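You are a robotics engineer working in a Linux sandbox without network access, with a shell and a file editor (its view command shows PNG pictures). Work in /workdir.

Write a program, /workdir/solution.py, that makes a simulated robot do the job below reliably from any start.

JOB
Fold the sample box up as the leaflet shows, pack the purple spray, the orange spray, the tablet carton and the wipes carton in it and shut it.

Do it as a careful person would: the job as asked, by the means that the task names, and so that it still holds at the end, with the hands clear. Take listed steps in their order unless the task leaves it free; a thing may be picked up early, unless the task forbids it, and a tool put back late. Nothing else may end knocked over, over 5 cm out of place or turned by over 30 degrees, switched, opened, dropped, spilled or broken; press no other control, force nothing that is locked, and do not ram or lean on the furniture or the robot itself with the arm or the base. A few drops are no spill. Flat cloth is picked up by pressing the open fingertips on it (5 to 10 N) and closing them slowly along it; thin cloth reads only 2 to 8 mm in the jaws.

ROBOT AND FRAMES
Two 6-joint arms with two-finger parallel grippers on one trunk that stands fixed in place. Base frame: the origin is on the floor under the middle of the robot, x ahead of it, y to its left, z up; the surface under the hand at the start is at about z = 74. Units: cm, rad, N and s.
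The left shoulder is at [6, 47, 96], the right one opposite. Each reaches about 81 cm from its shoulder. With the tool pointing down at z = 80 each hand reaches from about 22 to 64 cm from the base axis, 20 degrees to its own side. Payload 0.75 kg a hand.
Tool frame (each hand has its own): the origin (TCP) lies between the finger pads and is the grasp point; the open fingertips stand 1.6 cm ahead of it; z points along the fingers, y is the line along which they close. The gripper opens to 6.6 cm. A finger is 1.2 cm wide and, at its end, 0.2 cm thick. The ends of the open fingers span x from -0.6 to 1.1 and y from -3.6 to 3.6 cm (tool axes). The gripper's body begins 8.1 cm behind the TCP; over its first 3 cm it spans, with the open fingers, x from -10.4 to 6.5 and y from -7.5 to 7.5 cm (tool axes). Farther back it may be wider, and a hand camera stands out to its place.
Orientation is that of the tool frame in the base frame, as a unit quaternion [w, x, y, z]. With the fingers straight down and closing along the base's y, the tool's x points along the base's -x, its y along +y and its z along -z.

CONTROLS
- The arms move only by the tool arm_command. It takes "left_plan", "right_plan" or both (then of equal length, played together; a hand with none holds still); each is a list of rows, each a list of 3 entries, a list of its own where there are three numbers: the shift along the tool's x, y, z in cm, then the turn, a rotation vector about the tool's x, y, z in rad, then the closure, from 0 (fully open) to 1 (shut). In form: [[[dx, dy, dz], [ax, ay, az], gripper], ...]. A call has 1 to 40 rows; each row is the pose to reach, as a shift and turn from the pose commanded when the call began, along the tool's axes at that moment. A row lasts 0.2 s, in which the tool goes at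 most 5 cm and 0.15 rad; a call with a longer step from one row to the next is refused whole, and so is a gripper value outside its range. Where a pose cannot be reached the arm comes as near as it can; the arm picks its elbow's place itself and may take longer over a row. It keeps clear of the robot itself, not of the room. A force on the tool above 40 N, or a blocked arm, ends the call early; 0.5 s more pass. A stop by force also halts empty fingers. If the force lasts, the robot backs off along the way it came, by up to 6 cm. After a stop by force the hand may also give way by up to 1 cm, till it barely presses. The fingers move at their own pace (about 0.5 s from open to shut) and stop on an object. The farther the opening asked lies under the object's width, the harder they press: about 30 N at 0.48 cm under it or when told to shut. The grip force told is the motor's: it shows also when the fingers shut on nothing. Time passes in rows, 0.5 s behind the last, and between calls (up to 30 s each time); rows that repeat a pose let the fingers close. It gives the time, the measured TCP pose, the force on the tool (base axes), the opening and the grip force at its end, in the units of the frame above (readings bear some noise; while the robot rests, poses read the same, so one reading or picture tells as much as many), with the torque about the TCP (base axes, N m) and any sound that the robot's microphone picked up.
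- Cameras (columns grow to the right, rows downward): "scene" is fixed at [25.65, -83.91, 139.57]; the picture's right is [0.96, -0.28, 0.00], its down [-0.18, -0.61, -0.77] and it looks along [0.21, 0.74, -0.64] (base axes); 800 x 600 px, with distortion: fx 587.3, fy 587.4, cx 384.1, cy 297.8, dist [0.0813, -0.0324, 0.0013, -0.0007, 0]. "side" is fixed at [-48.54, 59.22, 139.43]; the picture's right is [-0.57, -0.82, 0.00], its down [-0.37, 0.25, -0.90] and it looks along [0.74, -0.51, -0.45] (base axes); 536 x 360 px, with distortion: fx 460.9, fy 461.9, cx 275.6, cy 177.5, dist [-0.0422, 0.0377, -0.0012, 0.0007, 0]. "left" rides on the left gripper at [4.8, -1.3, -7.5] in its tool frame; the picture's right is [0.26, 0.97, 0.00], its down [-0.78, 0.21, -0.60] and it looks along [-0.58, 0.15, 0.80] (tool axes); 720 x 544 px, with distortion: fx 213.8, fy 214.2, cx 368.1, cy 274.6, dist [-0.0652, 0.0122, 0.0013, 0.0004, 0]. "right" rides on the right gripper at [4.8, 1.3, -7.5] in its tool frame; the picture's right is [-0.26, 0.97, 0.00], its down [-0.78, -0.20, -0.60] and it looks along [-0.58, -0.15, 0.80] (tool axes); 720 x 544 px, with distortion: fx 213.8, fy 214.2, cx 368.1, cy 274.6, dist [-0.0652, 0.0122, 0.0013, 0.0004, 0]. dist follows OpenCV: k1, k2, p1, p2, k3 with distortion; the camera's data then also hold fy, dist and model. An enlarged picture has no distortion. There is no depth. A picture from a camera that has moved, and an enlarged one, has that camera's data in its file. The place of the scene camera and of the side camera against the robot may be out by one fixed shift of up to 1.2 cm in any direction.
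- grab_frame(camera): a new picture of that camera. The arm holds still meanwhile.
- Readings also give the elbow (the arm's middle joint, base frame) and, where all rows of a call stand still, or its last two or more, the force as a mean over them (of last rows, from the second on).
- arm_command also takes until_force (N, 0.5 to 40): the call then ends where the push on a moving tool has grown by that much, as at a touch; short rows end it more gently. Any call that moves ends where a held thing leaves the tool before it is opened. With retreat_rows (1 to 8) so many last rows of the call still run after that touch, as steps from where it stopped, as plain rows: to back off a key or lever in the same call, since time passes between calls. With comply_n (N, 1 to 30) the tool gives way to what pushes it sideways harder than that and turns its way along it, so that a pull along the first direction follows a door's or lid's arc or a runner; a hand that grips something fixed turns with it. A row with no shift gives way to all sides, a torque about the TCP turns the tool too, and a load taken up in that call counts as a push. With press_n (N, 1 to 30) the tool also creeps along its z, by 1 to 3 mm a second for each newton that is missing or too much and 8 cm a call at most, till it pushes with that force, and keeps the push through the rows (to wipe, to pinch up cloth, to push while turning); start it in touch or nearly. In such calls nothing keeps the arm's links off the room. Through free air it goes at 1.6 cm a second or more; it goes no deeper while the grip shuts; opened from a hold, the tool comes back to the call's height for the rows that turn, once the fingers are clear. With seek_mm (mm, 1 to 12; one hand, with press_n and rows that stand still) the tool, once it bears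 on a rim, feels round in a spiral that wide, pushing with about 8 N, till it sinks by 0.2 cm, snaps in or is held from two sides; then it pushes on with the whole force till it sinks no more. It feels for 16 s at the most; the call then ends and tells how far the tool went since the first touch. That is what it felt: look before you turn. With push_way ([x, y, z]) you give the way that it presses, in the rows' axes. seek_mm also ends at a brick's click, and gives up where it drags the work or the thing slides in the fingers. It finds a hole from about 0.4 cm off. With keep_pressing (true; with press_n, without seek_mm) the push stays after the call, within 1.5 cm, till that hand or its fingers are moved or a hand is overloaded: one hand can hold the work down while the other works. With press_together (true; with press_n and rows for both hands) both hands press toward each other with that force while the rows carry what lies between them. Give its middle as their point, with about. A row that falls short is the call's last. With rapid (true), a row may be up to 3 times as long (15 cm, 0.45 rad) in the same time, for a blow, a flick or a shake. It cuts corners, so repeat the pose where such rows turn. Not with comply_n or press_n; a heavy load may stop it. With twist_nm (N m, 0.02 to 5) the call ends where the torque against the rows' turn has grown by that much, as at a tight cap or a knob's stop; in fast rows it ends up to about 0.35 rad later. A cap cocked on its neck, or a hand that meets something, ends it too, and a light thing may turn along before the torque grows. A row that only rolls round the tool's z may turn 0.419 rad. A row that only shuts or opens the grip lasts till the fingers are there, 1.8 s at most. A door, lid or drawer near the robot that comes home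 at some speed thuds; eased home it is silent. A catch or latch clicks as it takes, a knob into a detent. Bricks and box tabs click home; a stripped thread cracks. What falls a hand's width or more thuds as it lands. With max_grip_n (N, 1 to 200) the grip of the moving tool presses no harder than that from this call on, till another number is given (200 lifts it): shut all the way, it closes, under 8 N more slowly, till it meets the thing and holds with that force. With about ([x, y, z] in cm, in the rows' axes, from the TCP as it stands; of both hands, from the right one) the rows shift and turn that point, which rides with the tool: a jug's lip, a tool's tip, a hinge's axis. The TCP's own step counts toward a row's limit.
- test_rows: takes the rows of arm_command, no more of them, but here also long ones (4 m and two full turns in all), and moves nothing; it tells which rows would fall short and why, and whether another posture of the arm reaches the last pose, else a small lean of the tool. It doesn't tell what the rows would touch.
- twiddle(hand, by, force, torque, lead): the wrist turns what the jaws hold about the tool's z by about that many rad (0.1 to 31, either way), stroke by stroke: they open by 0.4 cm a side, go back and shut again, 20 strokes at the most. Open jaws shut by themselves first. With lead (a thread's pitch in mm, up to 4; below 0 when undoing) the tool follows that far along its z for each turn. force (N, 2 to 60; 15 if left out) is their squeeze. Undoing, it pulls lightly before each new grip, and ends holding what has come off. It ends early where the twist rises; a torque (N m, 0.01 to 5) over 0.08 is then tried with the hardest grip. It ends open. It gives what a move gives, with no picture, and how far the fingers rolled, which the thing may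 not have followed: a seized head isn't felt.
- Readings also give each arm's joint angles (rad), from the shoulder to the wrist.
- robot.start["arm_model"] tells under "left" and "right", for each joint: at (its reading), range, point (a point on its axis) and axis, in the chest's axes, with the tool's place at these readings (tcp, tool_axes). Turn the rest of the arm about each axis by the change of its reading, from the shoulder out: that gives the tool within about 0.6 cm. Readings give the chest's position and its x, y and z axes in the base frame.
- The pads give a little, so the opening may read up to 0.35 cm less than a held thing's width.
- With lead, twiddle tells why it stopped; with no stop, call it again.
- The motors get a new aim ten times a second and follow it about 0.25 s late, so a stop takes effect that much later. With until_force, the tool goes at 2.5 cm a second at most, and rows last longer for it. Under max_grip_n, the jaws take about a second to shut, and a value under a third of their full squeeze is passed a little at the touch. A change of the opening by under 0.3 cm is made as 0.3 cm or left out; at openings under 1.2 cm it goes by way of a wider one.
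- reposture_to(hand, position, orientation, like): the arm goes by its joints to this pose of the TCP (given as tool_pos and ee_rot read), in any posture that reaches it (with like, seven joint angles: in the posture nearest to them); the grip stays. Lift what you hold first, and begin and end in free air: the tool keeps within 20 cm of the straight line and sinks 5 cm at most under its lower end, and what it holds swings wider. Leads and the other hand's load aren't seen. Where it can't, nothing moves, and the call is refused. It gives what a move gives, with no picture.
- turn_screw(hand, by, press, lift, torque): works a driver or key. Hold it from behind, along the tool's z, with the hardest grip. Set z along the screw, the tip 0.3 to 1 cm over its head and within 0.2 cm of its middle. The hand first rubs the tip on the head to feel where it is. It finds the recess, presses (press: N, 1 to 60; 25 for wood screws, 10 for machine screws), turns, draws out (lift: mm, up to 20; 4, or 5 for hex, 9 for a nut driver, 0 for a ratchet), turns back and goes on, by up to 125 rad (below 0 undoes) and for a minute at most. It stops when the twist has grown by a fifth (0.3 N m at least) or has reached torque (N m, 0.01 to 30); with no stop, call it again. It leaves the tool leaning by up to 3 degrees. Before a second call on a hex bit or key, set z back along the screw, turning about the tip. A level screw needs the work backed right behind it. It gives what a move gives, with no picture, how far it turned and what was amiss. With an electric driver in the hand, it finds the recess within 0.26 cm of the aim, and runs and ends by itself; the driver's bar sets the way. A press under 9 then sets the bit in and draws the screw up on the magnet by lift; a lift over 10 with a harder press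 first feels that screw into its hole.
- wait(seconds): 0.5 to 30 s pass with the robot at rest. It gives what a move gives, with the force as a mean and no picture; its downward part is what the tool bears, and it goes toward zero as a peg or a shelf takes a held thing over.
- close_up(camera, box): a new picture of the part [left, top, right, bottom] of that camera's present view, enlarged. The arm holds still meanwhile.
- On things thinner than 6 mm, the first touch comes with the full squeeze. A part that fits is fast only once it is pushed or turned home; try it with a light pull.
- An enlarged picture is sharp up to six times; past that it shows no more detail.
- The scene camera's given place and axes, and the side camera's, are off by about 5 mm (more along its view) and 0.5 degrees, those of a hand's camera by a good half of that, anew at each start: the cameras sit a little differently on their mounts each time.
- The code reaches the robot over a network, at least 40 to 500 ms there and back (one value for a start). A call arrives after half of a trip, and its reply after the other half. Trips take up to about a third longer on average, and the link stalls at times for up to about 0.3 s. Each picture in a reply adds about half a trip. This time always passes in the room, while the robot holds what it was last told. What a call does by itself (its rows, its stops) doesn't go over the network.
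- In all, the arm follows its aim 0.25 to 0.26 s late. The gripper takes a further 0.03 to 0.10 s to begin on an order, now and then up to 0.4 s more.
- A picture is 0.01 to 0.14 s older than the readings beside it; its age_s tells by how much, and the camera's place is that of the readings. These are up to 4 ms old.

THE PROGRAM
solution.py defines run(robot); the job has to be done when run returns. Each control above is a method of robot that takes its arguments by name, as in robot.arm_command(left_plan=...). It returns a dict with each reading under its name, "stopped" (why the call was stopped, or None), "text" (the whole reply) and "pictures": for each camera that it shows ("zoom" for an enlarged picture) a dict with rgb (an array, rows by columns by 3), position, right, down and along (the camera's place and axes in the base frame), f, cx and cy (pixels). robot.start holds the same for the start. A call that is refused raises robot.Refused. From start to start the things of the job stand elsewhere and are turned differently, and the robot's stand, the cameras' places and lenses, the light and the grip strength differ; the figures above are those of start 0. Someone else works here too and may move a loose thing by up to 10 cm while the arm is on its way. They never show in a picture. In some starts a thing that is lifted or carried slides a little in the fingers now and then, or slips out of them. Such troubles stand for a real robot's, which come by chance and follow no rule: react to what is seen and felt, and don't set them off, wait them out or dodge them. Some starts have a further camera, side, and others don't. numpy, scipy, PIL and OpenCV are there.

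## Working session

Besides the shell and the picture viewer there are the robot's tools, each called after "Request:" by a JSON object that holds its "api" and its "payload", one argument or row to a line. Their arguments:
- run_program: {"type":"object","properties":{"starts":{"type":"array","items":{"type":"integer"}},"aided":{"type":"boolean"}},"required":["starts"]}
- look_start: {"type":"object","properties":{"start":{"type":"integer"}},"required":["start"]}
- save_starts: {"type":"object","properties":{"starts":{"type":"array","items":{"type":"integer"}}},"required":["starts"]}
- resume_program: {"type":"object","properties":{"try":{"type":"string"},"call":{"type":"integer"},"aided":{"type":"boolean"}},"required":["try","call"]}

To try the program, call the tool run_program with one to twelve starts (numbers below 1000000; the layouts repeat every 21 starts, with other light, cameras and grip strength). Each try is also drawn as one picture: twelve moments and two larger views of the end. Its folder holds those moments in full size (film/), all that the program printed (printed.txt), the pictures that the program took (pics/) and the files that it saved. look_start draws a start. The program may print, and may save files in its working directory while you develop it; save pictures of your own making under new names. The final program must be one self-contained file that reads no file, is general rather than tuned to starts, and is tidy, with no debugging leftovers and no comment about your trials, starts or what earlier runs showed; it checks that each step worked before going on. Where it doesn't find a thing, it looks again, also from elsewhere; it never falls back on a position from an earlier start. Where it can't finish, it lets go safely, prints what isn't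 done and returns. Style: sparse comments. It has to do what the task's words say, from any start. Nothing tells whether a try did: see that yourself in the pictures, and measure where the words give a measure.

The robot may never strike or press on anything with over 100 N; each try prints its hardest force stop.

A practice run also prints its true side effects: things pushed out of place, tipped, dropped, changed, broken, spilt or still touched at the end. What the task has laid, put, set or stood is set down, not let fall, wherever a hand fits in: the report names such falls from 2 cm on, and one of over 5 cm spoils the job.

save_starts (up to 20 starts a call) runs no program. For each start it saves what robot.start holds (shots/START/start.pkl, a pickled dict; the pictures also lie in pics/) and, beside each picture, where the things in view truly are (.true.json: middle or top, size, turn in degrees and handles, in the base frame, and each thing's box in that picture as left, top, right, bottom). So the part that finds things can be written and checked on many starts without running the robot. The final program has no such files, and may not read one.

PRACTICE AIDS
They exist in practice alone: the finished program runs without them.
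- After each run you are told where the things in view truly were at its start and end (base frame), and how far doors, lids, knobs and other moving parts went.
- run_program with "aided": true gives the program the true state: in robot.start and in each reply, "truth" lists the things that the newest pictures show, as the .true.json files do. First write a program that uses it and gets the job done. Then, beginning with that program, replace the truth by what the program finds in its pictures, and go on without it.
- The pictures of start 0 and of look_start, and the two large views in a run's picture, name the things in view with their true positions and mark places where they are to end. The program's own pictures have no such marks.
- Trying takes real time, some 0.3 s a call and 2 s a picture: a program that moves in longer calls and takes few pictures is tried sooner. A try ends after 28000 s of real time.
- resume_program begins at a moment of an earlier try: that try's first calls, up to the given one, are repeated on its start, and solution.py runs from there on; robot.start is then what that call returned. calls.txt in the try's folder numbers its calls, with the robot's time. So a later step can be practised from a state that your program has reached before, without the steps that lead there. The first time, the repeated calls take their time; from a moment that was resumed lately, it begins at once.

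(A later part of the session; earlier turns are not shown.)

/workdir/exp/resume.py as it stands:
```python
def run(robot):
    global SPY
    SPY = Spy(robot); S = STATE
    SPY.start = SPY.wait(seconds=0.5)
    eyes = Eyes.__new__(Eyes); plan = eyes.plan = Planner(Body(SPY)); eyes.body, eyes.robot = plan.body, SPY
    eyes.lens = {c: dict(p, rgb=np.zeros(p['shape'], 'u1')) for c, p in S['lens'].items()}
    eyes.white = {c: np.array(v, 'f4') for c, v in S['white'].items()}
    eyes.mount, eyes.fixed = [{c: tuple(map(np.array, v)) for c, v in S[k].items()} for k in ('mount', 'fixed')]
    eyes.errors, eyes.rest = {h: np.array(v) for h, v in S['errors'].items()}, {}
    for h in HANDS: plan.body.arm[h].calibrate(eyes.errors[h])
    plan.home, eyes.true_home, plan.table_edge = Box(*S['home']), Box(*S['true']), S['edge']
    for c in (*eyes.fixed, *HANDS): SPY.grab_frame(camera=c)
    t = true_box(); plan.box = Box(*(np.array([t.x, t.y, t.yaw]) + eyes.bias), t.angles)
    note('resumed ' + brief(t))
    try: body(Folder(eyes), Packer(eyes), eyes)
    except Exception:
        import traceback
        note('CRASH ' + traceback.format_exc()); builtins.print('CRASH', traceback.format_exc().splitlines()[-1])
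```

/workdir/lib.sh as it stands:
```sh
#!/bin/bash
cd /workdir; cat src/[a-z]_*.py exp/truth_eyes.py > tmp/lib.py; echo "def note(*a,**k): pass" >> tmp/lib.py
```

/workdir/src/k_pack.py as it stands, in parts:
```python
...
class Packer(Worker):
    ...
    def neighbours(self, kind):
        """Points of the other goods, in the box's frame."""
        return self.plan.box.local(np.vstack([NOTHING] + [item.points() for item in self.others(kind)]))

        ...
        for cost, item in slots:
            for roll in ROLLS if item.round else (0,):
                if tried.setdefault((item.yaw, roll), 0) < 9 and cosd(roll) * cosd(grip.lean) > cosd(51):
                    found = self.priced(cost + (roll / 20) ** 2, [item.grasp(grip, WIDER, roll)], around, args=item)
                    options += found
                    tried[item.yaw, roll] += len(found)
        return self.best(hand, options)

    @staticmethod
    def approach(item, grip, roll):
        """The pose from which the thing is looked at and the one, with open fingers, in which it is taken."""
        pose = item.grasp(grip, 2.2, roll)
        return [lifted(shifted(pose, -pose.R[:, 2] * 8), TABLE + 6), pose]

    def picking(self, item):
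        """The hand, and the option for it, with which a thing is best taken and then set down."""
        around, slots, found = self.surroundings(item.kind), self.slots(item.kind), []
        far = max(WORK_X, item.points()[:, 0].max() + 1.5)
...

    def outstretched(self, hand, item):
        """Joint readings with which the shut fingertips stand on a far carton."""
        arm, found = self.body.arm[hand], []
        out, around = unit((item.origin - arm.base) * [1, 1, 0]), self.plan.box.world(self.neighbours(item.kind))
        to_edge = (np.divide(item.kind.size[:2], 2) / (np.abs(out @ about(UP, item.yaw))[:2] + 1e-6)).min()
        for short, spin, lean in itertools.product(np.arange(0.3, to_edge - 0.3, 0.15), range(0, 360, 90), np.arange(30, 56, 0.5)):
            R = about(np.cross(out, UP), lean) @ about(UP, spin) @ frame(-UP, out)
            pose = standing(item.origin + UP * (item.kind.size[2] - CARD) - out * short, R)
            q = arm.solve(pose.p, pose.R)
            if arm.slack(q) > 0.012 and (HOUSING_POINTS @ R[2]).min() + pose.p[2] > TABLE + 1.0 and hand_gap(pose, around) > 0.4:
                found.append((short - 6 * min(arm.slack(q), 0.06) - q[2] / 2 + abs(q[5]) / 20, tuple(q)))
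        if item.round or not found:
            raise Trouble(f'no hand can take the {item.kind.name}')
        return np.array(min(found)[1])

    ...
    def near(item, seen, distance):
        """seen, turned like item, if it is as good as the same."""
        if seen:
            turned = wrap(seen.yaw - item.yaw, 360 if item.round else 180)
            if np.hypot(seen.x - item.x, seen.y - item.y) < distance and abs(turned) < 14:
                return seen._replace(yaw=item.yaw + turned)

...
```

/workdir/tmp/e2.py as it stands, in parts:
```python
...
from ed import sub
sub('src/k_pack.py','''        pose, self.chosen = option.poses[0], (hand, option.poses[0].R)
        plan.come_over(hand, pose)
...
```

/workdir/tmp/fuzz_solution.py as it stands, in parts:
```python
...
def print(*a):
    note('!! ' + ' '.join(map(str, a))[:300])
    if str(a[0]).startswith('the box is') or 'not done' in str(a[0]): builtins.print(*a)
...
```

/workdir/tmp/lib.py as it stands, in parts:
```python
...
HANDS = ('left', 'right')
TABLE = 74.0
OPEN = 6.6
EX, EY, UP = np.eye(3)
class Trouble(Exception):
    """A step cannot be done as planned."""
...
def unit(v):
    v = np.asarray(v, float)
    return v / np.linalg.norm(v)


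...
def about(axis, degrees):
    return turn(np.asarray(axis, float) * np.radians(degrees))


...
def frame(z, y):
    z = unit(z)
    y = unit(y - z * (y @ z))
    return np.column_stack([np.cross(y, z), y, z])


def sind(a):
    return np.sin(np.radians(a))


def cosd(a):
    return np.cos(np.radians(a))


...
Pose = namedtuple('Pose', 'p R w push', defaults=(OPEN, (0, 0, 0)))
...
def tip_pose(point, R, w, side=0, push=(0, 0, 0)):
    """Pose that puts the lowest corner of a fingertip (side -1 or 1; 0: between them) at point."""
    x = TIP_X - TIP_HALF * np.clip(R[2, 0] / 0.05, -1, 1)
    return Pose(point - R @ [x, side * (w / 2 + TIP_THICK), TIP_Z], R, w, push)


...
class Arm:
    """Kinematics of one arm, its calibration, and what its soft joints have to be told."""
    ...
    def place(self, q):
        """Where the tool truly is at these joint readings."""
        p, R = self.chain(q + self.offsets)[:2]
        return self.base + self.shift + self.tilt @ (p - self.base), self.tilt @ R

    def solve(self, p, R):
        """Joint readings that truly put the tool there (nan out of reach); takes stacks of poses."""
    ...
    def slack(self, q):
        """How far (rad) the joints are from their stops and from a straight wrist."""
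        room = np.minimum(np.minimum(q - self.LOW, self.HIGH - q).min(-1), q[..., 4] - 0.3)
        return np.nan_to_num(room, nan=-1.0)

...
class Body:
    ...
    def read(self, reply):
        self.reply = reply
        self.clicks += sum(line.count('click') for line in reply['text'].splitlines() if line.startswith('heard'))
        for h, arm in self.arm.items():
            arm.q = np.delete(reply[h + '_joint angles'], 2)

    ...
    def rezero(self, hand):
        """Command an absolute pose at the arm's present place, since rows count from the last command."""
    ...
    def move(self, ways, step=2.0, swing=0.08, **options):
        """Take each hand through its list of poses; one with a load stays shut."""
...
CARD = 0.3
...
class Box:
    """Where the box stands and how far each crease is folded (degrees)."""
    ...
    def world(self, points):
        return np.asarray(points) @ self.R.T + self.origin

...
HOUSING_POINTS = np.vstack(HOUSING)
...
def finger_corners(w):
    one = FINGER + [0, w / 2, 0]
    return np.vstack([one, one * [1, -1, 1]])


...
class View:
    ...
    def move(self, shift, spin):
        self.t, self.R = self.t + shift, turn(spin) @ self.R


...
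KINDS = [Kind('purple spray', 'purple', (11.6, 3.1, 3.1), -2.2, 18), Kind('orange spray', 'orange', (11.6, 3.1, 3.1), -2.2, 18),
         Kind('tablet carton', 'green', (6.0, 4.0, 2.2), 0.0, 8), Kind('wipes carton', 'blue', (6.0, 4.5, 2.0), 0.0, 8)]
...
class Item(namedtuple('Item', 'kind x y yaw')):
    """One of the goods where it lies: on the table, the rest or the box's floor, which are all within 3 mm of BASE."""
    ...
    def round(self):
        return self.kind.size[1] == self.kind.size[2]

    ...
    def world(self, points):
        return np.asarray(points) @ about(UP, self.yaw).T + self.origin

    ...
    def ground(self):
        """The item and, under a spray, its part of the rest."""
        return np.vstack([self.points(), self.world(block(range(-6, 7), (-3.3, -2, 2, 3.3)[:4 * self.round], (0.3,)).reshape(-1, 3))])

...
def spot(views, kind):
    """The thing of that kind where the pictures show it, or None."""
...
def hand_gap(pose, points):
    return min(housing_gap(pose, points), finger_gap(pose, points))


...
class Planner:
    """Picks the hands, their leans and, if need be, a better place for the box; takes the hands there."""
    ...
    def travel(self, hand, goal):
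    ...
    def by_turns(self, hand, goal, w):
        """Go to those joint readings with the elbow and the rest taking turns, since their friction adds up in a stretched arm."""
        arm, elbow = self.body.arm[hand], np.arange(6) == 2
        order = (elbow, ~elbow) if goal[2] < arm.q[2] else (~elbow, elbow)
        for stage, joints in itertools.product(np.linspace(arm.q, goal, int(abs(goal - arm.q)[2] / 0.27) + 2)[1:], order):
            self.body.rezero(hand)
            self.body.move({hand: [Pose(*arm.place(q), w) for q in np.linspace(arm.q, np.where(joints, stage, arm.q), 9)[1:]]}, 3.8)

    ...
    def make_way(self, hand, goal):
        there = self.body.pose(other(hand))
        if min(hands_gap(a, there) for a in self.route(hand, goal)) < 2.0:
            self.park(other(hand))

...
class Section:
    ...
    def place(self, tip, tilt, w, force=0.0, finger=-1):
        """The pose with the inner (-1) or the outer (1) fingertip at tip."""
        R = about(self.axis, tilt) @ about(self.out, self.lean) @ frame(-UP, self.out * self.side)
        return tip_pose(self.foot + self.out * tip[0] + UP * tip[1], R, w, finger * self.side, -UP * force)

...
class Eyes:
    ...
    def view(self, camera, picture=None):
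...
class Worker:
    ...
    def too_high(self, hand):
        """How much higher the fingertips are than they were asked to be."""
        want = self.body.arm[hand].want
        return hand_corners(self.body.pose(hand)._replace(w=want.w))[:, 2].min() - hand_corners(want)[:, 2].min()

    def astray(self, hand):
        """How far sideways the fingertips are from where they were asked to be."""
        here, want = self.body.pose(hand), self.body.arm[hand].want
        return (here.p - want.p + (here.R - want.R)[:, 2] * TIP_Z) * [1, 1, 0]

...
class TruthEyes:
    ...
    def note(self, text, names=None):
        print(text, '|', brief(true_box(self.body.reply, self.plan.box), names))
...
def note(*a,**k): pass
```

```bash
cd /workdir && d=$(ls -d runs/108*); sed 's/  */ /g' $d/log.txt | cut -c1-230; ls $d/pics | grep png | tail -16
```

```text
 5 471 resumed (43.4,-14.5,-15) 
 26 496 hover tip [71.57 11.19 80.62] in carton [1. 0.01 6.32] q [28.71 64.4 42.11 -0.57 22.17 -5.1 ] F [-16.4, 8.5, 5.7] | err -0.6,0.7,2 true 72.3,10.5,75.1,136 tilt 0
 31 499 on tip [71.12 11.66 76.05] in carton [ 1.66 -0.02 1.75] q [28.71 68.41 42.28 0.52 19.42 -5.5 ] F [-0.2, -1.1, 7.4] | err -0.6,0.7,2 true 72.3,10.5,75.1,136 tilt 0
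 35 501 0.09 tip [70.17 12.25 76.11] in carton [2.53 0.16 1.81] q [28.71 67.09 42.51 0.11 24.92 -5.21] F [12.1, -7.3, -3.9] | err -0.4,0.6,2 true 72.1,10.6,75.1,136 tilt 1
 39 504 0.18 tip [69.22 13.14 76.03] in carton [2.56 0.05 1.73] q [28.48 65.78 43.32 -0.11 29.62 -5.21] F [14.5, -6.2, -3.1] | err 0.6,-0.2,2 true 71.1,11.4,76.7,136 tilt 38
 43 506 0.27 tip [67.79 13.79 75.12] in carton [5.62 0.26 0.82] q [28.59 65.6 43.2 -0.29 35.12 -4.7 ] F [20.8, -10.6, -7.5] | err -0.5,0.9,-1 true 72.2,10.3,75.1,139 tilt 0
 47 509 0.36 tip [66.42 14.57 74.43] in carton [7.16 0.57 0.13] q [28.59 65.32 43.32 -0.4 40.11 -4.58] F [26.2, -14.2, -9.8] | err -0.5,0.9,-1 true 72.2,10.3,75.1,139 tilt 0
 51 511 0.45 tip [65.09 15.08 74.63] in carton [8.5 1.05 0.33] q [28.71 64.57 42.97 -0.17 45.61 -4.58] F [11.2, -6.1, -9.0] | err -0.5,0.9,-1 true 72.2,10.3,75.1,139 tilt 0
419_right.png
420_left.png
439_left.png
440_side.png
445_left.png
446_side.png
449_left.png
450_side.png
453_left.png
454_side.png
457_left.png
458_side.png
461_left.png
462_side.png
465_left.png
466_side.png
```

```bash
cd /workdir && python3 - <<'E'
import cv2,numpy as np
d='runs/108_start63/pics/'
ims=[cv2.resize(cv2.imread(d+f'{n}_left.png')[130:400,200:560],None,fx=1.7,fy=1.7) for n in (439,445,449,453)]
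cv2.imwrite('tmp/mont.png',np.vstack([np.hstack(ims[:2]),np.hstack(ims[2:])]))
E
```

```text
(no output)
```

View /workdir/tmp/mont.png

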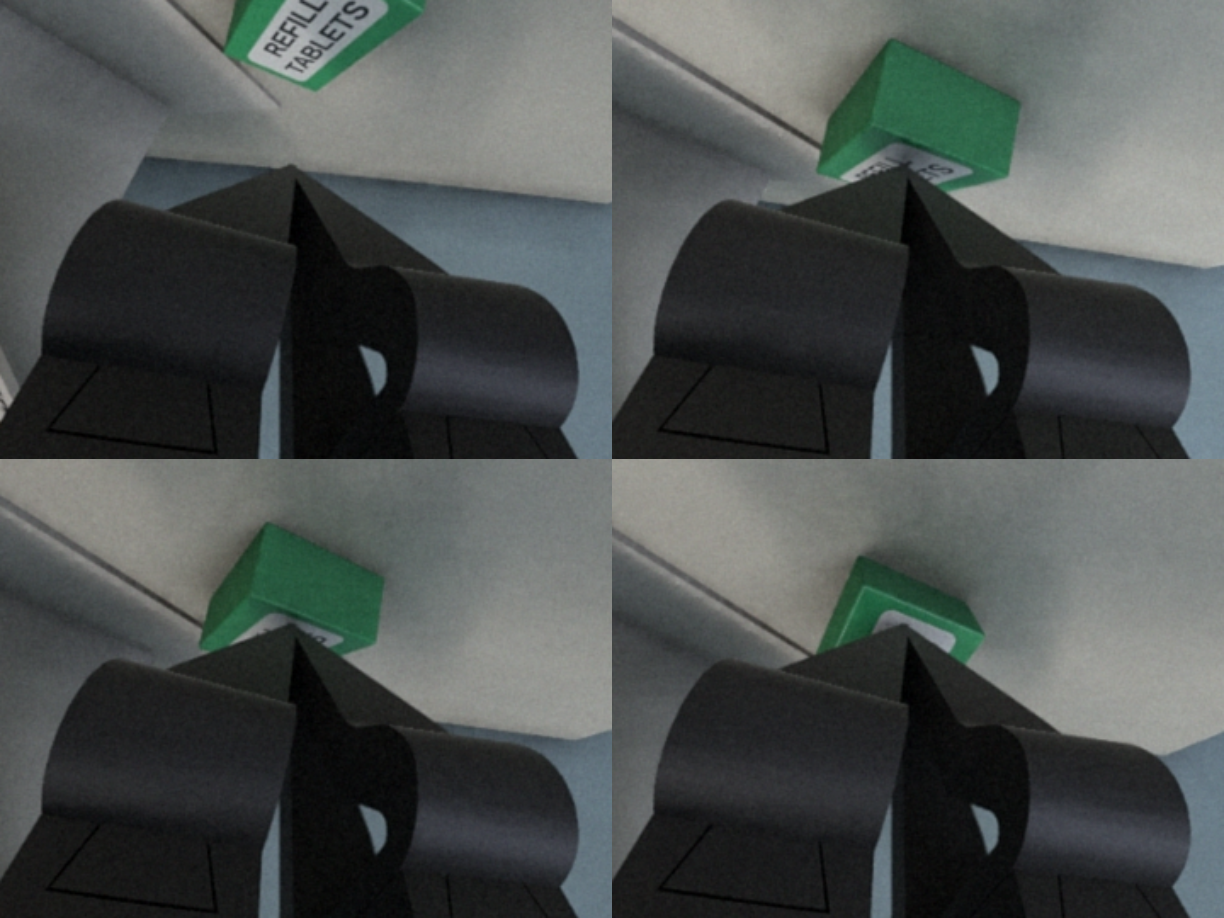

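```bash
cd /workdir && python3 - <<'E'
from tmp.ed import sub
f='src/k_pack.py'
s=open(f).read(); a=s.index('    def outstretched('); b=s.index('    @staticmethod\n    def near(')
s=s[:a]+'''    def drawing(self, arm, item):
        """Joint readings that put the shut fingertips on a far carton, and the slant of a pull that won't tip it."""
        out, around = unit((item.origin - arm.base) * [1, 1, 0]), self.plan.box.world(self.neighbours(item.kind))
        height, found = item.kind.size[2], []

        def inside(offset):
            return (np.divide(item.kind.size[:2], 2) - np.abs(offset @ about(UP, item.yaw))[:2]).min()

        for along, spin, lean in itertools.product(np.arange(-2.8, 0.7, 0.1), range(0, 360, 90), np.arange(30, 56, 0.5)):
            R = about(np.cross(out, UP), lean) @ about(UP, spin) @ frame(-UP, out)
            pose = tip_pose(item.origin + UP * (height - CARD) + out * along, R, 0.0)
            q = arm.solve(pose.p, pose.R)
            if (arm.slack(q) > 0.012 and inside(out * along) > 0.3 and hand_gap(pose, around) > 0.4
                    and (HOUSING_POINTS @ R[2]).min() + pose.p[2] > TABLE + 1):
                cost = abs(q[5]) / 20 - 6 * min(arm.slack(q), 0.06) - q[2] / 2
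                found += [(cost - 2 * min(inside(out * along - about(UP, slant) @ out * 0.8 * height), 0.6) - cosd(slant), slant, tuple(q))
                          for slant in (0, 40, -40, 60, -60, 70, -70) if not slant or 14 < item.y - 6 * sind(slant) < 27 or slant < 0 < 21 - item.y]
        if item.round or not found:
            raise Trouble(f'no hand can take the {item.kind.name}')
        return np.array(min(found)[2]), min(found)[1]

    def draw_near(self, item, hand=HANDS[0]):
        """Slide a carton that is too far off to be taken under the fingertips; the elbow stands still meanwhile."""
        plan, arm = self.plan, self.body.arm[hand]
        start, slant = self.drawing(arm, item)

        def joints(drawn, height):
            q = start + drawn * np.array([arm.sign[0] * -sind(slant) / 72, 0, 0, 0, cosd(slant) / 14, 0])
            for _ in range(4):
                p, R = arm.place(q)
                q[1] += ((finger_corners(0) @ R[2]).min() + p[2] - TABLE - item.kind.size[2] - height) / 72
            return q

        ready = Pose(*arm.place(np.r_[start[0], 0.75, 1.35, start[3], 0.55, start[5]]), 0.0)
        self.chosen = (hand, ready.R)
        plan.make_way(hand, ready)
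        plan.travel(hand, ready)
        for _ in range(2):
            plan.by_turns(hand, joints(0.7, 5), 0.0)
            item = spot([self.eyes.view(hand)], item.kind) or item
            before, (start, slant) = start, self.drawing(arm, item)
            note(f'draw {np.degrees(start)} {slant}', item=item) #DEBUG
        plan.by_turns(hand, joints(0.4, 3), 0.0)
        self.body.rezero(hand)
        keys = [(0, height, 0) for height in (2, 1, 0.4)] + [(0, 0, 3)] * 3 + [(drawn, 0, 5) for drawn in np.arange(0.4, 6.1, 0.4)]
        self.body.move({hand: [Pose(*arm.place(joints(*key)), 0.0, -UP * force) for *key, force in keys]})
        note(f'  drawn {self.too_high(hand):.2f} {self.astray(hand)} {self.body.reply["left_force"]}') #DEBUG
        self.body.move({hand: [Pose(*arm.place(joints(6, height)), 0.0) for height in (1, 3, 5, 7)]})
        plan.by_turns(hand, arm.solve(ready.p, ready.R), OPEN)
        arm.trail = []

'''+s[b:]
s=s.replace("before, (start, slant) = start, self.drawing(arm, item)","start, slant = self.drawing(arm, item)")
open(f,'w').write(s)
E
./lib.sh; cat > tmp/far1.py <<'E'
import sys,time; sys.path.insert(0,'/workdir/tmp')
from lib import *
np.set_printoptions(precision=1,suppress=True)
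class B: pass
body=B(); body.arm={h:Arm(h) for h in HANDS}; body.load={}
plan=Planner(body); eyes=B(); eyes.plan=plan; eyes.body=body; eyes.rest={KINDS[0]:Item(KINDS[0],38,22,0).ground()}
plan.box=Box(34,1,0); plan.home=Box(43,-9,0); plan.table_edge=24
P=Packer(eyes); arm=body.arm['left']
for r in (72,74,75.5,76.7):
  for y,off in ((10,0),(18,45),(24,90),(20.5,80)):
    x=6+np.sqrt(r*r-(47-y)**2); t=time.time()
    try:
        q,sl=P.drawing(arm,Item(KINDS[2],x,y,np.degrees(np.arctan2(y-47,x-6))+off)); p,R=arm.place(q); print(r,y,off,np.degrees(q),sl,'lean',np.degrees(np.arccos(-R[2,2])).round(),'tip',np.linalg.norm((p+R[:,2]*1.6-arm.base)[:2]).round(1),round(time.time()-t,1))
    except Trouble as e: print(r,e)
E
python3 tmp/far1.py
```

```text
72 10 0 [30.9 62.9 51.3  0.  20.9 -0. ] 0 lean 45.0 tip 72.1 1.2
72 18 45 [23.8 63.5 50.3  0.  20.7 -0. ] 0 lean 45.0 tip 72.4 1.2
72 24 90 [18.6 65.  47.7 -0.  20.8  0. ] 0 lean 46.0 tip 73.1 1.0
72 20.5 80 [21.6 65.  47.7 -0.  20.8 -0. ] 0 lean 46.0 tip 73.1 1.2
74 10 0 [30.  67.  44.3  0.  20.7 -0. ] 0 lean 48.0 tip 74.0 1.0
74 18 45 [23.1 67.8 43.2 -0.  20.   0. ] 0 lean 49.0 tip 74.3 1.0
74 24 90 [18.1 69.1 41.4 -0.  19.   0. ] 0 lean 50.0 tip 74.9 0.9
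74 20.5 80 [21.  69.1 41.4 -0.  19.   0. ] 0 lean 50.0 tip 74.9 1.0
75.5 10 0 [29.3 69.2 41.5 -0.  18.3 -0. ] -40 lean 51.0 tip 75.0 0.9
75.5 18 45 [22.3 69.  42.6  0.6 18.4 89.3] 40 lean 50.0 tip 74.6 0.9
75.5 24 90 [17.5 69.  42.6  0.6 18.4 89.3] 70 lean 50.0 tip 74.6 0.8
75.5 20.5 80 [20.5 69.1 41.4  0.  19.  -0. ] 70 lean 51.0 tip 74.9 0.8
76.7 10 0 [ 29.1  69.   42.6  -0.6  18.4 -89.3] -70 lean 50.0 tip 74.6 0.8
76.7 18 45 [22.  69.  42.6  0.6 18.4 89.3] 40 lean 50.0 tip 74.6 0.8
76.7 no hand can take the tablet carton
76.7 no hand can take the tablet carton
```

```bash
cd /workdir && ls && wc -l src/*.py && cat b.sh final.sh mkres.py && ls runs | tail -30
```

```text
b.sh
build.sh
exp
final.sh
fuzz.py
fuzz.sh
lg.py
lib.sh
mkres.py
mock.py
mocks.sh
peak.sh
pics
runs
shots
solution.py
src
start0
tmp
tools_montage.py
    61 src/a_math.py
   228 src/b_arm.py
   167 src/c_box.py
   205 src/d_view.py
   121 src/e_goods.py
   257 src/f_plan.py
   319 src/g_moves.py
   322 src/h_eyes.py
   172 src/i_work.py
   303 src/j_fold.py
   279 src/k_pack.py
    26 src/l_job.py
  2460 total
#!/bin/bash
cd /workdir; cat src/[a-z]_*.py exp/hybrid.py "$@" > solution.py
#!/bin/bash
# the tidy program: sources without their logging lines
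cd /workdir; python3 - <<'P'
import glob,re
parts=[''.join(l for l in open(f) if '#DEBUG' not in l).strip('\n') for f in sorted(glob.glob('src/[a-z]_*.py'))]
open('tmp/final.py','w').write('\n\n\n'.join(parts)+'\n')
P
"""mkres.py RUN_DIR body.py : solution.py that restores the survey's results and runs body(folder, packer, eyes)"""
import sys,subprocess,base64,pickle,json
from tmp.d import *
d='runs/'+sys.argv[1]
S=[e for e in load(d) if e['what']=='survey'][0]
lens={os.path.basename(p)[4:-4]:picture(p) for p in sorted(glob.glob(d+'/pics/000_*.png'))}
start=pickle.load(open(f"shots/{int(sys.argv[1].split('start')[1])%21}/start.pkl",'rb'))
white={c:white_of(p).tolist() for c,p in lens.items()}
mount={}
for hand in HANDS:
    R,p=Rotation.from_quat(np.roll(start[hand+'_ee_rot'],-1)).as_matrix(),start['pictures'][hand]
    mount[hand]=((R.T@camera_axes(p)).tolist(),(np.subtract(p['position'],start[hand+'_tool_pos'])@R).tolist())
st=dict(lens={c:dict(f=p['f'],cx=p['cx'],cy=p['cy'],shape=p['rgb'].shape) for c,p in lens.items()},white=white,mount=mount,
        errors={h:v.tolist() for h,v in S['errors'].items()},fixed={c:(R.tolist(),t.tolist()) for c,(R,t) in S['fixed'].items()},
        home=[float(S['home'][k]) for k in('x','y','yaw')],true=[float(S['truth'][k]) for k in('x','y','yaw')],edge=float(S['edge']))
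open('tmp/res_tail.py','w').write(f'\nSTATE = {st!r}\n'+open('exp/resume.py').read()+open(sys.argv[2]).read())
subprocess.run(['./b.sh','tmp/res_tail.py'])
102_start47
102_start48
102_start49
103_start50
103_start51
103_start52
103_start53
103_start54
103_start55
103_start65
103_start68
104_start56
104_start57
104_start58
104_start59
104_start60
104_start61
104_start63
104_start64
104_start66
104_start67
104_start69
104_start70
105_start0
106_start54
106_start6
106_start63
107_start6
107_start63
108_start63
```

```bash
cd /workdir && cat src/k_pack.py
```

```text
# ---------------------------------------------------------------- packing

Grip = namedtuple('Grip', 'spin lean along width')
WALLS = ['floor'] + SIDES + FORE_EARS + REAR_EARS + FRONT_CHAIN
ROLLS = (0, 10, -10, 20, -20)
WIDER, STOPOVER, SLOT = 0.55, 20, (8.2, 7.3, 6.95)


class Packer(Worker):
    def __init__(self, eyes):
        super().__init__(eyes)
        self.held = None

    def within(self, item, across, back, front):
        X, Y, _ = self.plan.box.local(item.points()).T
        return np.abs(X).max() < across and Y.min() > -back and Y.max() < front

    def stowed(self, item):
        """Whether it lies in the box, clear of where the lid's wings and flap go."""
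        return self.within(item, 8.8, 9.2, 6.6)

    def others(self, kind):
        return [item for item in [*self.plan.goods.values(), *self.plan.contents()] if item.kind != kind]

    def neighbours(self, kind):
        """Points of the other goods, in the box's frame."""
        return self.plan.box.local(np.vstack([NOTHING] + [item.points() for item in self.others(kind)]))

    def slots(self, kind):
        """(cost, item) for free places in the box: sprays across its back, cartons before them."""
        box, others = self.plan.box, self.others(kind)
        if Item(kind, 0, 0, 0).round:
            places = [(2 * (y + 5.7) + 0.1 * abs(x), x, y, yaw)
                      for x, y, yaw in itertools.product((0, -1.6, 1.6), np.arange(-5.7, 3.5, 0.25), (0, 180))]
        else:
            xs = (-4.8, -3.7, 3.7, 4.8) + (0,) * (len(self.plan.packed) > 2)
            places = [(0.6 * abs(y - 3.4) + 0.4 * abs(abs(x) - 3.7), x, y, yaw)
                      for x, y, yaw in itertools.product(xs, np.arange(4.4, -5.5, -0.25), range(0, 360, 90))]
        slots = [(cost, Item(kind, *box.world((x, y, 0))[:2], box.yaw + yaw)) for cost, x, y, yaw in sorted(places)]
        return [(cost, item) for cost, item in slots
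                if self.within(item, *SLOT) and not any(item.meets(one, 0.2) for one in others)]

    def stopovers(self, kind):
        """(cost, item) for free places on the table, from where a thing can be taken with a better grip."""
        box, rest = self.plan.box, np.vstack(list(self.eyes.rest.values()))
        taken = cKDTree(np.vstack([self.neighbours(kind), box.points(), box.local(rest)])[:, :2])
        return [(STOPOVER + 0.1 * abs(x - 42), Item(kind, x, y, yaw))
                for x, y in itertools.product((41, 44, 38, 47, 50, 53, 56), np.arange(-6, rest[:, 1].max(initial=15) - 3, 3))
                if taken.query(box.local((x, y, 0))[:2])[0] > 6.5 for yaw in range(0, 360, 30)]

    def priced(self, cost, poses, around, least=0.05, **more):
        """An option for poses that are given in the room, if the fingers stay clear of the points around."""
        poses = [self.plan.box.local_pose(pose) for pose in poses]
        gap = hand_gap(poses[-1], around[np.linalg.norm(around - poses[-1].p, axis=1) < 18])
        return [Option(cost + 4 * max(0.55 - gap, 0), poses, [{}] * len(poses), WALLS, **more)] * bool(gap > least)

    def surroundings(self, kind):
        walls = self.plan.box.points(WALLS[1:])
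        return np.vstack([self.neighbours(kind), walls])

    def best(self, hand, options, far=WORK_X):
        """(cost, option) for the cheapest of the options that the hand can do."""
        plan = self.plan
        for cost, option, poses in plan.ranked(hand, options, [plan.box], 0):
            if plan.clears_box(option) and all(plan.in_room(hand_corners(pose), far) for pose in plan.box.poses(poses)):
                return cost[0], option
        return np.inf, None

    def placing(self, hand, grip, slots, around):
        """(cost, option) for the best way to set down what is held with that grip."""
        options, tried = [], {}
        for cost, item in slots:
            for roll in ROLLS if item.round else (0,):
                if tried.setdefault((item.yaw, roll), 0) < 9 and cosd(roll) * cosd(grip.lean) > cosd(51):
                    found = self.priced(cost + (roll / 20) ** 2, [item.grasp(grip, WIDER, roll)], around, args=item)
                    options += found
                    tried[item.yaw, roll] += len(found)
        return self.best(hand, options)

    @staticmethod
    def approach(item, grip, roll):
        """The pose from which the thing is looked at and the one, with open fingers, in which it is taken."""
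        pose = item.grasp(grip, 2.2, roll)
        return [lifted(shifted(pose, -pose.R[:, 2] * 8), TABLE + 6), pose]

    def picking(self, item):
        """The hand, and the option for it, with which a thing is best taken and then set down."""
        around, slots, found = self.surroundings(item.kind), self.slots(item.kind), []
        far = max(WORK_X, item.points()[:, 0].max() + 1.5)
        spins, shifts = ((0, 180), (0,)) if item.round else (range(0, 360, 90), (0, -1.2, 1.2))
        for hand, spin, lean, along in itertools.product(HANDS, spins, LEANS + (46, -46, 50, -50), shifts):
            grip, options = Grip(spin, lean, along, item.kind.size[spin % 180 == 0]), []
            for roll in ROLLS:
                cost = ((lean / 35) ** 2 + 8 * (abs(lean) > 46) + abs(along) / 2 + 5 * (grip.width > 5)
                        + roll ** 2 / (10 if item.round else 40))
                options += self.priced(cost, self.approach(item, grip, roll), around, args=(grip, roll))
            cost, option = self.best(hand, options, far)
            found += [(cost, hand, option)] * bool(option)
        best = (np.inf, None, None)
        for cost, hand, option in sorted(found, key=lambda entry: entry[0]):
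            if cost < best[0]:
                more = self.placing(hand, option.args[0], slots, around)[0]
                if more == np.inf and cost + STOPOVER < best[0]:
                    more = self.placing(hand, option.args[0], self.stopovers(item.kind), around)[0]
                best = min(best, (cost + more, hand, option), key=lambda entry: entry[0])
        return best[1:]

    def drawing(self, arm, item):
        """Joint readings that put the shut fingertips on a far carton, and the slant of a pull that won't tip it."""
        out, around = unit((item.origin - arm.base) * [1, 1, 0]), self.plan.box.world(self.neighbours(item.kind))
        height, found = item.kind.size[2], []

        def inside(offset):
            return (np.divide(item.kind.size[:2], 2) - np.abs(offset @ about(UP, item.yaw))[:2]).min()

        for along, spin, lean in itertools.product(np.arange(-2.8, 0.7, 0.1), range(0, 360, 90), np.arange(30, 56, 0.5)):
            R = about(np.cross(out, UP), lean) @ about(UP, spin) @ frame(-UP, out)
            pose = tip_pose(item.origin + UP * (height - CARD) + out * along, R, 0.0)
            q = arm.solve(pose.p, pose.R)
            if (arm.slack(q) > 0.012 and inside(out * along) > 0.3 and hand_gap(pose, around) > 0.4
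                    and (HOUSING_POINTS @ R[2]).min() + pose.p[2] > TABLE + 1):
                cost = abs(q[5]) / 20 - 6 * min(arm.slack(q), 0.06) - q[2] / 2
                found += [(cost - 2 * min(inside(out * along - about(UP, slant) @ out * 0.8 * height), 0.6) - cosd(slant), slant, tuple(q))
                          for slant in (0, 40, -40, 60, -60, 70, -70) if not slant or 14 < item.y - 6 * sind(slant) < 27 or slant < 0 < 21 - item.y]
        if item.round or not found:
            raise Trouble(f'no hand can take the {item.kind.name}')
        return np.array(min(found)[2]), min(found)[1]

    def draw_near(self, item, hand=HANDS[0]):
        """Slide a carton that is too far off to be taken under the fingertips; the elbow stands still meanwhile."""
        plan, arm = self.plan, self.body.arm[hand]
        start, slant = self.drawing(arm, item)

        def joints(drawn, height):
            q = start + drawn * np.array([arm.sign[0] * -sind(slant) / 72, 0, 0, 0, cosd(slant) / 14, 0])
            for _ in range(4):
                p, R = arm.place(q)
                q[1] += ((finger_corners(0) @ R[2]).min() + p[2] - TABLE - item.kind.size[2] - height) / 72
            return q

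        ready = Pose(*arm.place(np.r_[start[0], 0.75, 1.35, start[3], 0.55, start[5]]), 0.0)
        self.chosen = (hand, ready.R)
        plan.make_way(hand, ready)
        plan.travel(hand, ready)
        for _ in range(2):
            plan.by_turns(hand, joints(0.7, 5), 0.0)
            item = spot([self.eyes.view(hand)], item.kind) or item
            start, slant = self.drawing(arm, item)
            note(f'draw {np.degrees(start)} {slant}', item=item) #DEBUG
        plan.by_turns(hand, joints(0.4, 3), 0.0)
        self.body.rezero(hand)
        keys = [(0, height, 0) for height in (2, 1, 0.4)] + [(0, 0, 3)] * 3 + [(drawn, 0, 5) for drawn in np.arange(0.4, 6.1, 0.4)]
        self.body.move({hand: [Pose(*arm.place(joints(*key)), 0.0, -UP * force) for *key, force in keys]})
        note(f'  drawn {self.too_high(hand):.2f} {self.astray(hand)} {self.body.reply["left_force"]}') #DEBUG
        self.body.move({hand: [Pose(*arm.place(joints(6, height)), 0.0) for height in (1, 3, 5, 7)]})
        plan.by_turns(hand, arm.solve(ready.p, ready.R), OPEN)
        arm.trail = []

    @staticmethod
    def near(item, seen, distance):
        """seen, turned like item, if it is as good as the same."""
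        if seen:
            turned = wrap(seen.yaw - item.yaw, 360 if item.round else 180)
            if np.hypot(seen.x - item.x, seen.y - item.y) < distance and abs(turned) < 14:
                return seen._replace(yaw=item.yaw + turned)

    def pick(self, kind):
        plan, go, local = self.plan, self.plan.go, self.plan.box.local_pose
        seen = self.eyes.locate(kind, HANDS[0])
        for _ in range(6):
            item = plan.goods[kind] = seen
            hand, option = self.picking(item)
            if not option:
                self.draw_near(item)
                seen = self.eyes.locate(kind, HANDS[0])
                continue
            self.chosen = (hand, option.poses[0].R)
            plan.park(other(hand))
            plan.come_over(hand, option.poses[0])
            go(hand, option.poses[:1], 3.0)
            seen = spot([self.eyes.view(hand)], kind)
            note(f'pick {hand} {kind.name} {option.args}', item=seen or item) #DEBUG
            if item := self.near(item, seen, 1.5):
                break
            seen = seen or self.eyes.locate(kind, hand)
        else:
            raise Trouble(f'the {kind.name} does not stay where it is')
        grip, roll = option.args
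        above, pose = map(local, self.approach(item, grip, roll))
        self.body.arm[hand].trail = []
        go(hand, [above, shifted(pose, -pose.R[:, 2] * 2.5), pose], 1.5)
        seen = spot([self.eyes.view(hand)], kind)
        note(f'  between {bool(seen)}', item=seen or item) #DEBUG
        if not self.near(item, seen, 1.2):
            raise Stopped(f'the {kind.name} is not between the fingers')
        self.feel(hand, [shifted(pose, UP * (CARD - hand_corners(pose)[:, 2].min()))])
        go(hand, [pose] * 2 + [pose._replace(w=0.0)] * 6, max_grip_n=kind.squeeze)
        note(f'  gripped {self.body.opening(hand)} {self.body.squeeze(hand)}N {self.astray(hand)[:2]}', item=item) #DEBUG
        if not self.has(hand, kind, grip):
            go(hand, [pose] * 3)
            raise Stopped(f'the {kind.name} is not in the grip')
        taken, grip = self.body.pose(hand), grip._replace(along=grip.along + self.astray(hand) @ about(UP, item.yaw + grip.spin)[:, 0])
        self.held, self.body.load[hand] = (hand, kind, grip), (item.points() - taken.p) @ taken.R
        del plan.goods[kind]
        go(hand, [shifted(pose, UP * 1.5)], 0.7)
        self.body.arm[hand].trail = []

    def has(self, hand, kind, grip):
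        return -0.8 < self.body.opening(hand) - grip.width < 0.45

    def forget_load(self):
        self.held, self.body.load = None, {}

    def put(self, in_box=True):
        plan, (hand, kind, grip) = self.plan, self.held
        around = self.surroundings(kind)
        option = self.placing(hand, grip, self.slots(kind) * in_box, around)[1] or self.placing(hand, grip, self.stopovers(kind), around)[1]
        if not option:
            raise Trouble(f'there is no place for the {kind.name}')
        pose, self.chosen = option.poses[0], (hand, option.poses[0].R)
        # a carton is pushed back against the sprays, to leave room for the lid's flap
        back = max(plan.box.local(option.args.points())[:, 1].max() - 5.4, 0) * self.within(option.args, *SLOT)
        plan.come_over(hand, pose)
        self.see(hand)
        plan.come_over(hand, pose)
        if not self.has(*self.held):
            return
        note(f'put {plan.box.local(option.args.origin)} {wrap(option.args.yaw - plan.box.yaw):.0f} cost {option.cost:.1f} op {self.body.opening(hand)}', item=option.args) #DEBUG
        self.come_down(hand, pose)
        pose = shifted(pose, -EY * back)
        plan.go(hand, [shifted(pose, UP * 0.5)], step=0.4)
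        off = self.astray(hand) @ plan.box.R
        pose = shifted(pose, -np.clip(off, -0.7, 0.7) * (np.abs(off) > 0.3))
        plan.go(hand, [shifted(pose, UP * 0.3), pose, pose._replace(push=-UP * 4)], step=0.4)
        note(f'  down {self.too_high(hand):.2f} off {off[:2]} {(self.astray(hand) @ plan.box.R)[:2]} op {self.body.opening(hand)}', item=option.args) #DEBUG
        if self.too_high(hand) > 1.5:
            raise Stopped(f'the {kind.name} has come down on something')
        self.forget_load()
        pose = pose._replace(w=min(self.body.opening(hand) + WIDER + 0.15, OPEN))
        self.body.arm[hand].want = self.body.arm[hand].want._replace(w=pose.w)
        plan.go(hand, [pose._replace(push=-UP * 2)] * 4 + [pose, shifted(pose, UP * 3)], step=0.8)
        plan.go(hand, [lifted(pose, 9.0)._replace(w=OPEN)], 3.0, max_grip_n=200)
        self.body.arm[hand].trail = []

    def check(self, kind, hand):
        """Look where a thing lies; tells whether it is packed."""
        plan, item = self.plan, self.eyes.locate(kind, hand)
        plan.packed.pop(kind, None)
        plan.goods.pop(kind, None)
        if self.stowed(item):
            plan.packed[kind] = plan.box.local(item.origin), item.yaw - plan.box.yaw
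        else:
            plan.goods[kind] = item
        note(f'  check {kind.name} {self.stowed(item)} {self.plan.box.local(item.origin)} {wrap(item.yaw - self.plan.box.yaw):.0f}', item=item) #DEBUG
        return kind in plan.packed

    def pack_one(self, kind):
        self.plan.failed, fallen = [], False
        for _ in range(16):
            if self.held and not self.has(*self.held):
                print(f'the {kind.name} has slipped out of the fingers')
                self.forget_load()
                self.get_clear(self.chosen[0])
                fallen = True
            elif self.held:
                self.attempt(self.put)
            elif self.check(kind, self.chosen[0]) and not fallen:
                return
            else:
                fallen = False
                self.attempt(self.place_box)
                self.attempt(self.pick, kind)
        raise Trouble(f'the {kind.name} is not packed')

    def pack(self):
        for kind in KINDS * 2:
            self.pack_one(kind)
```

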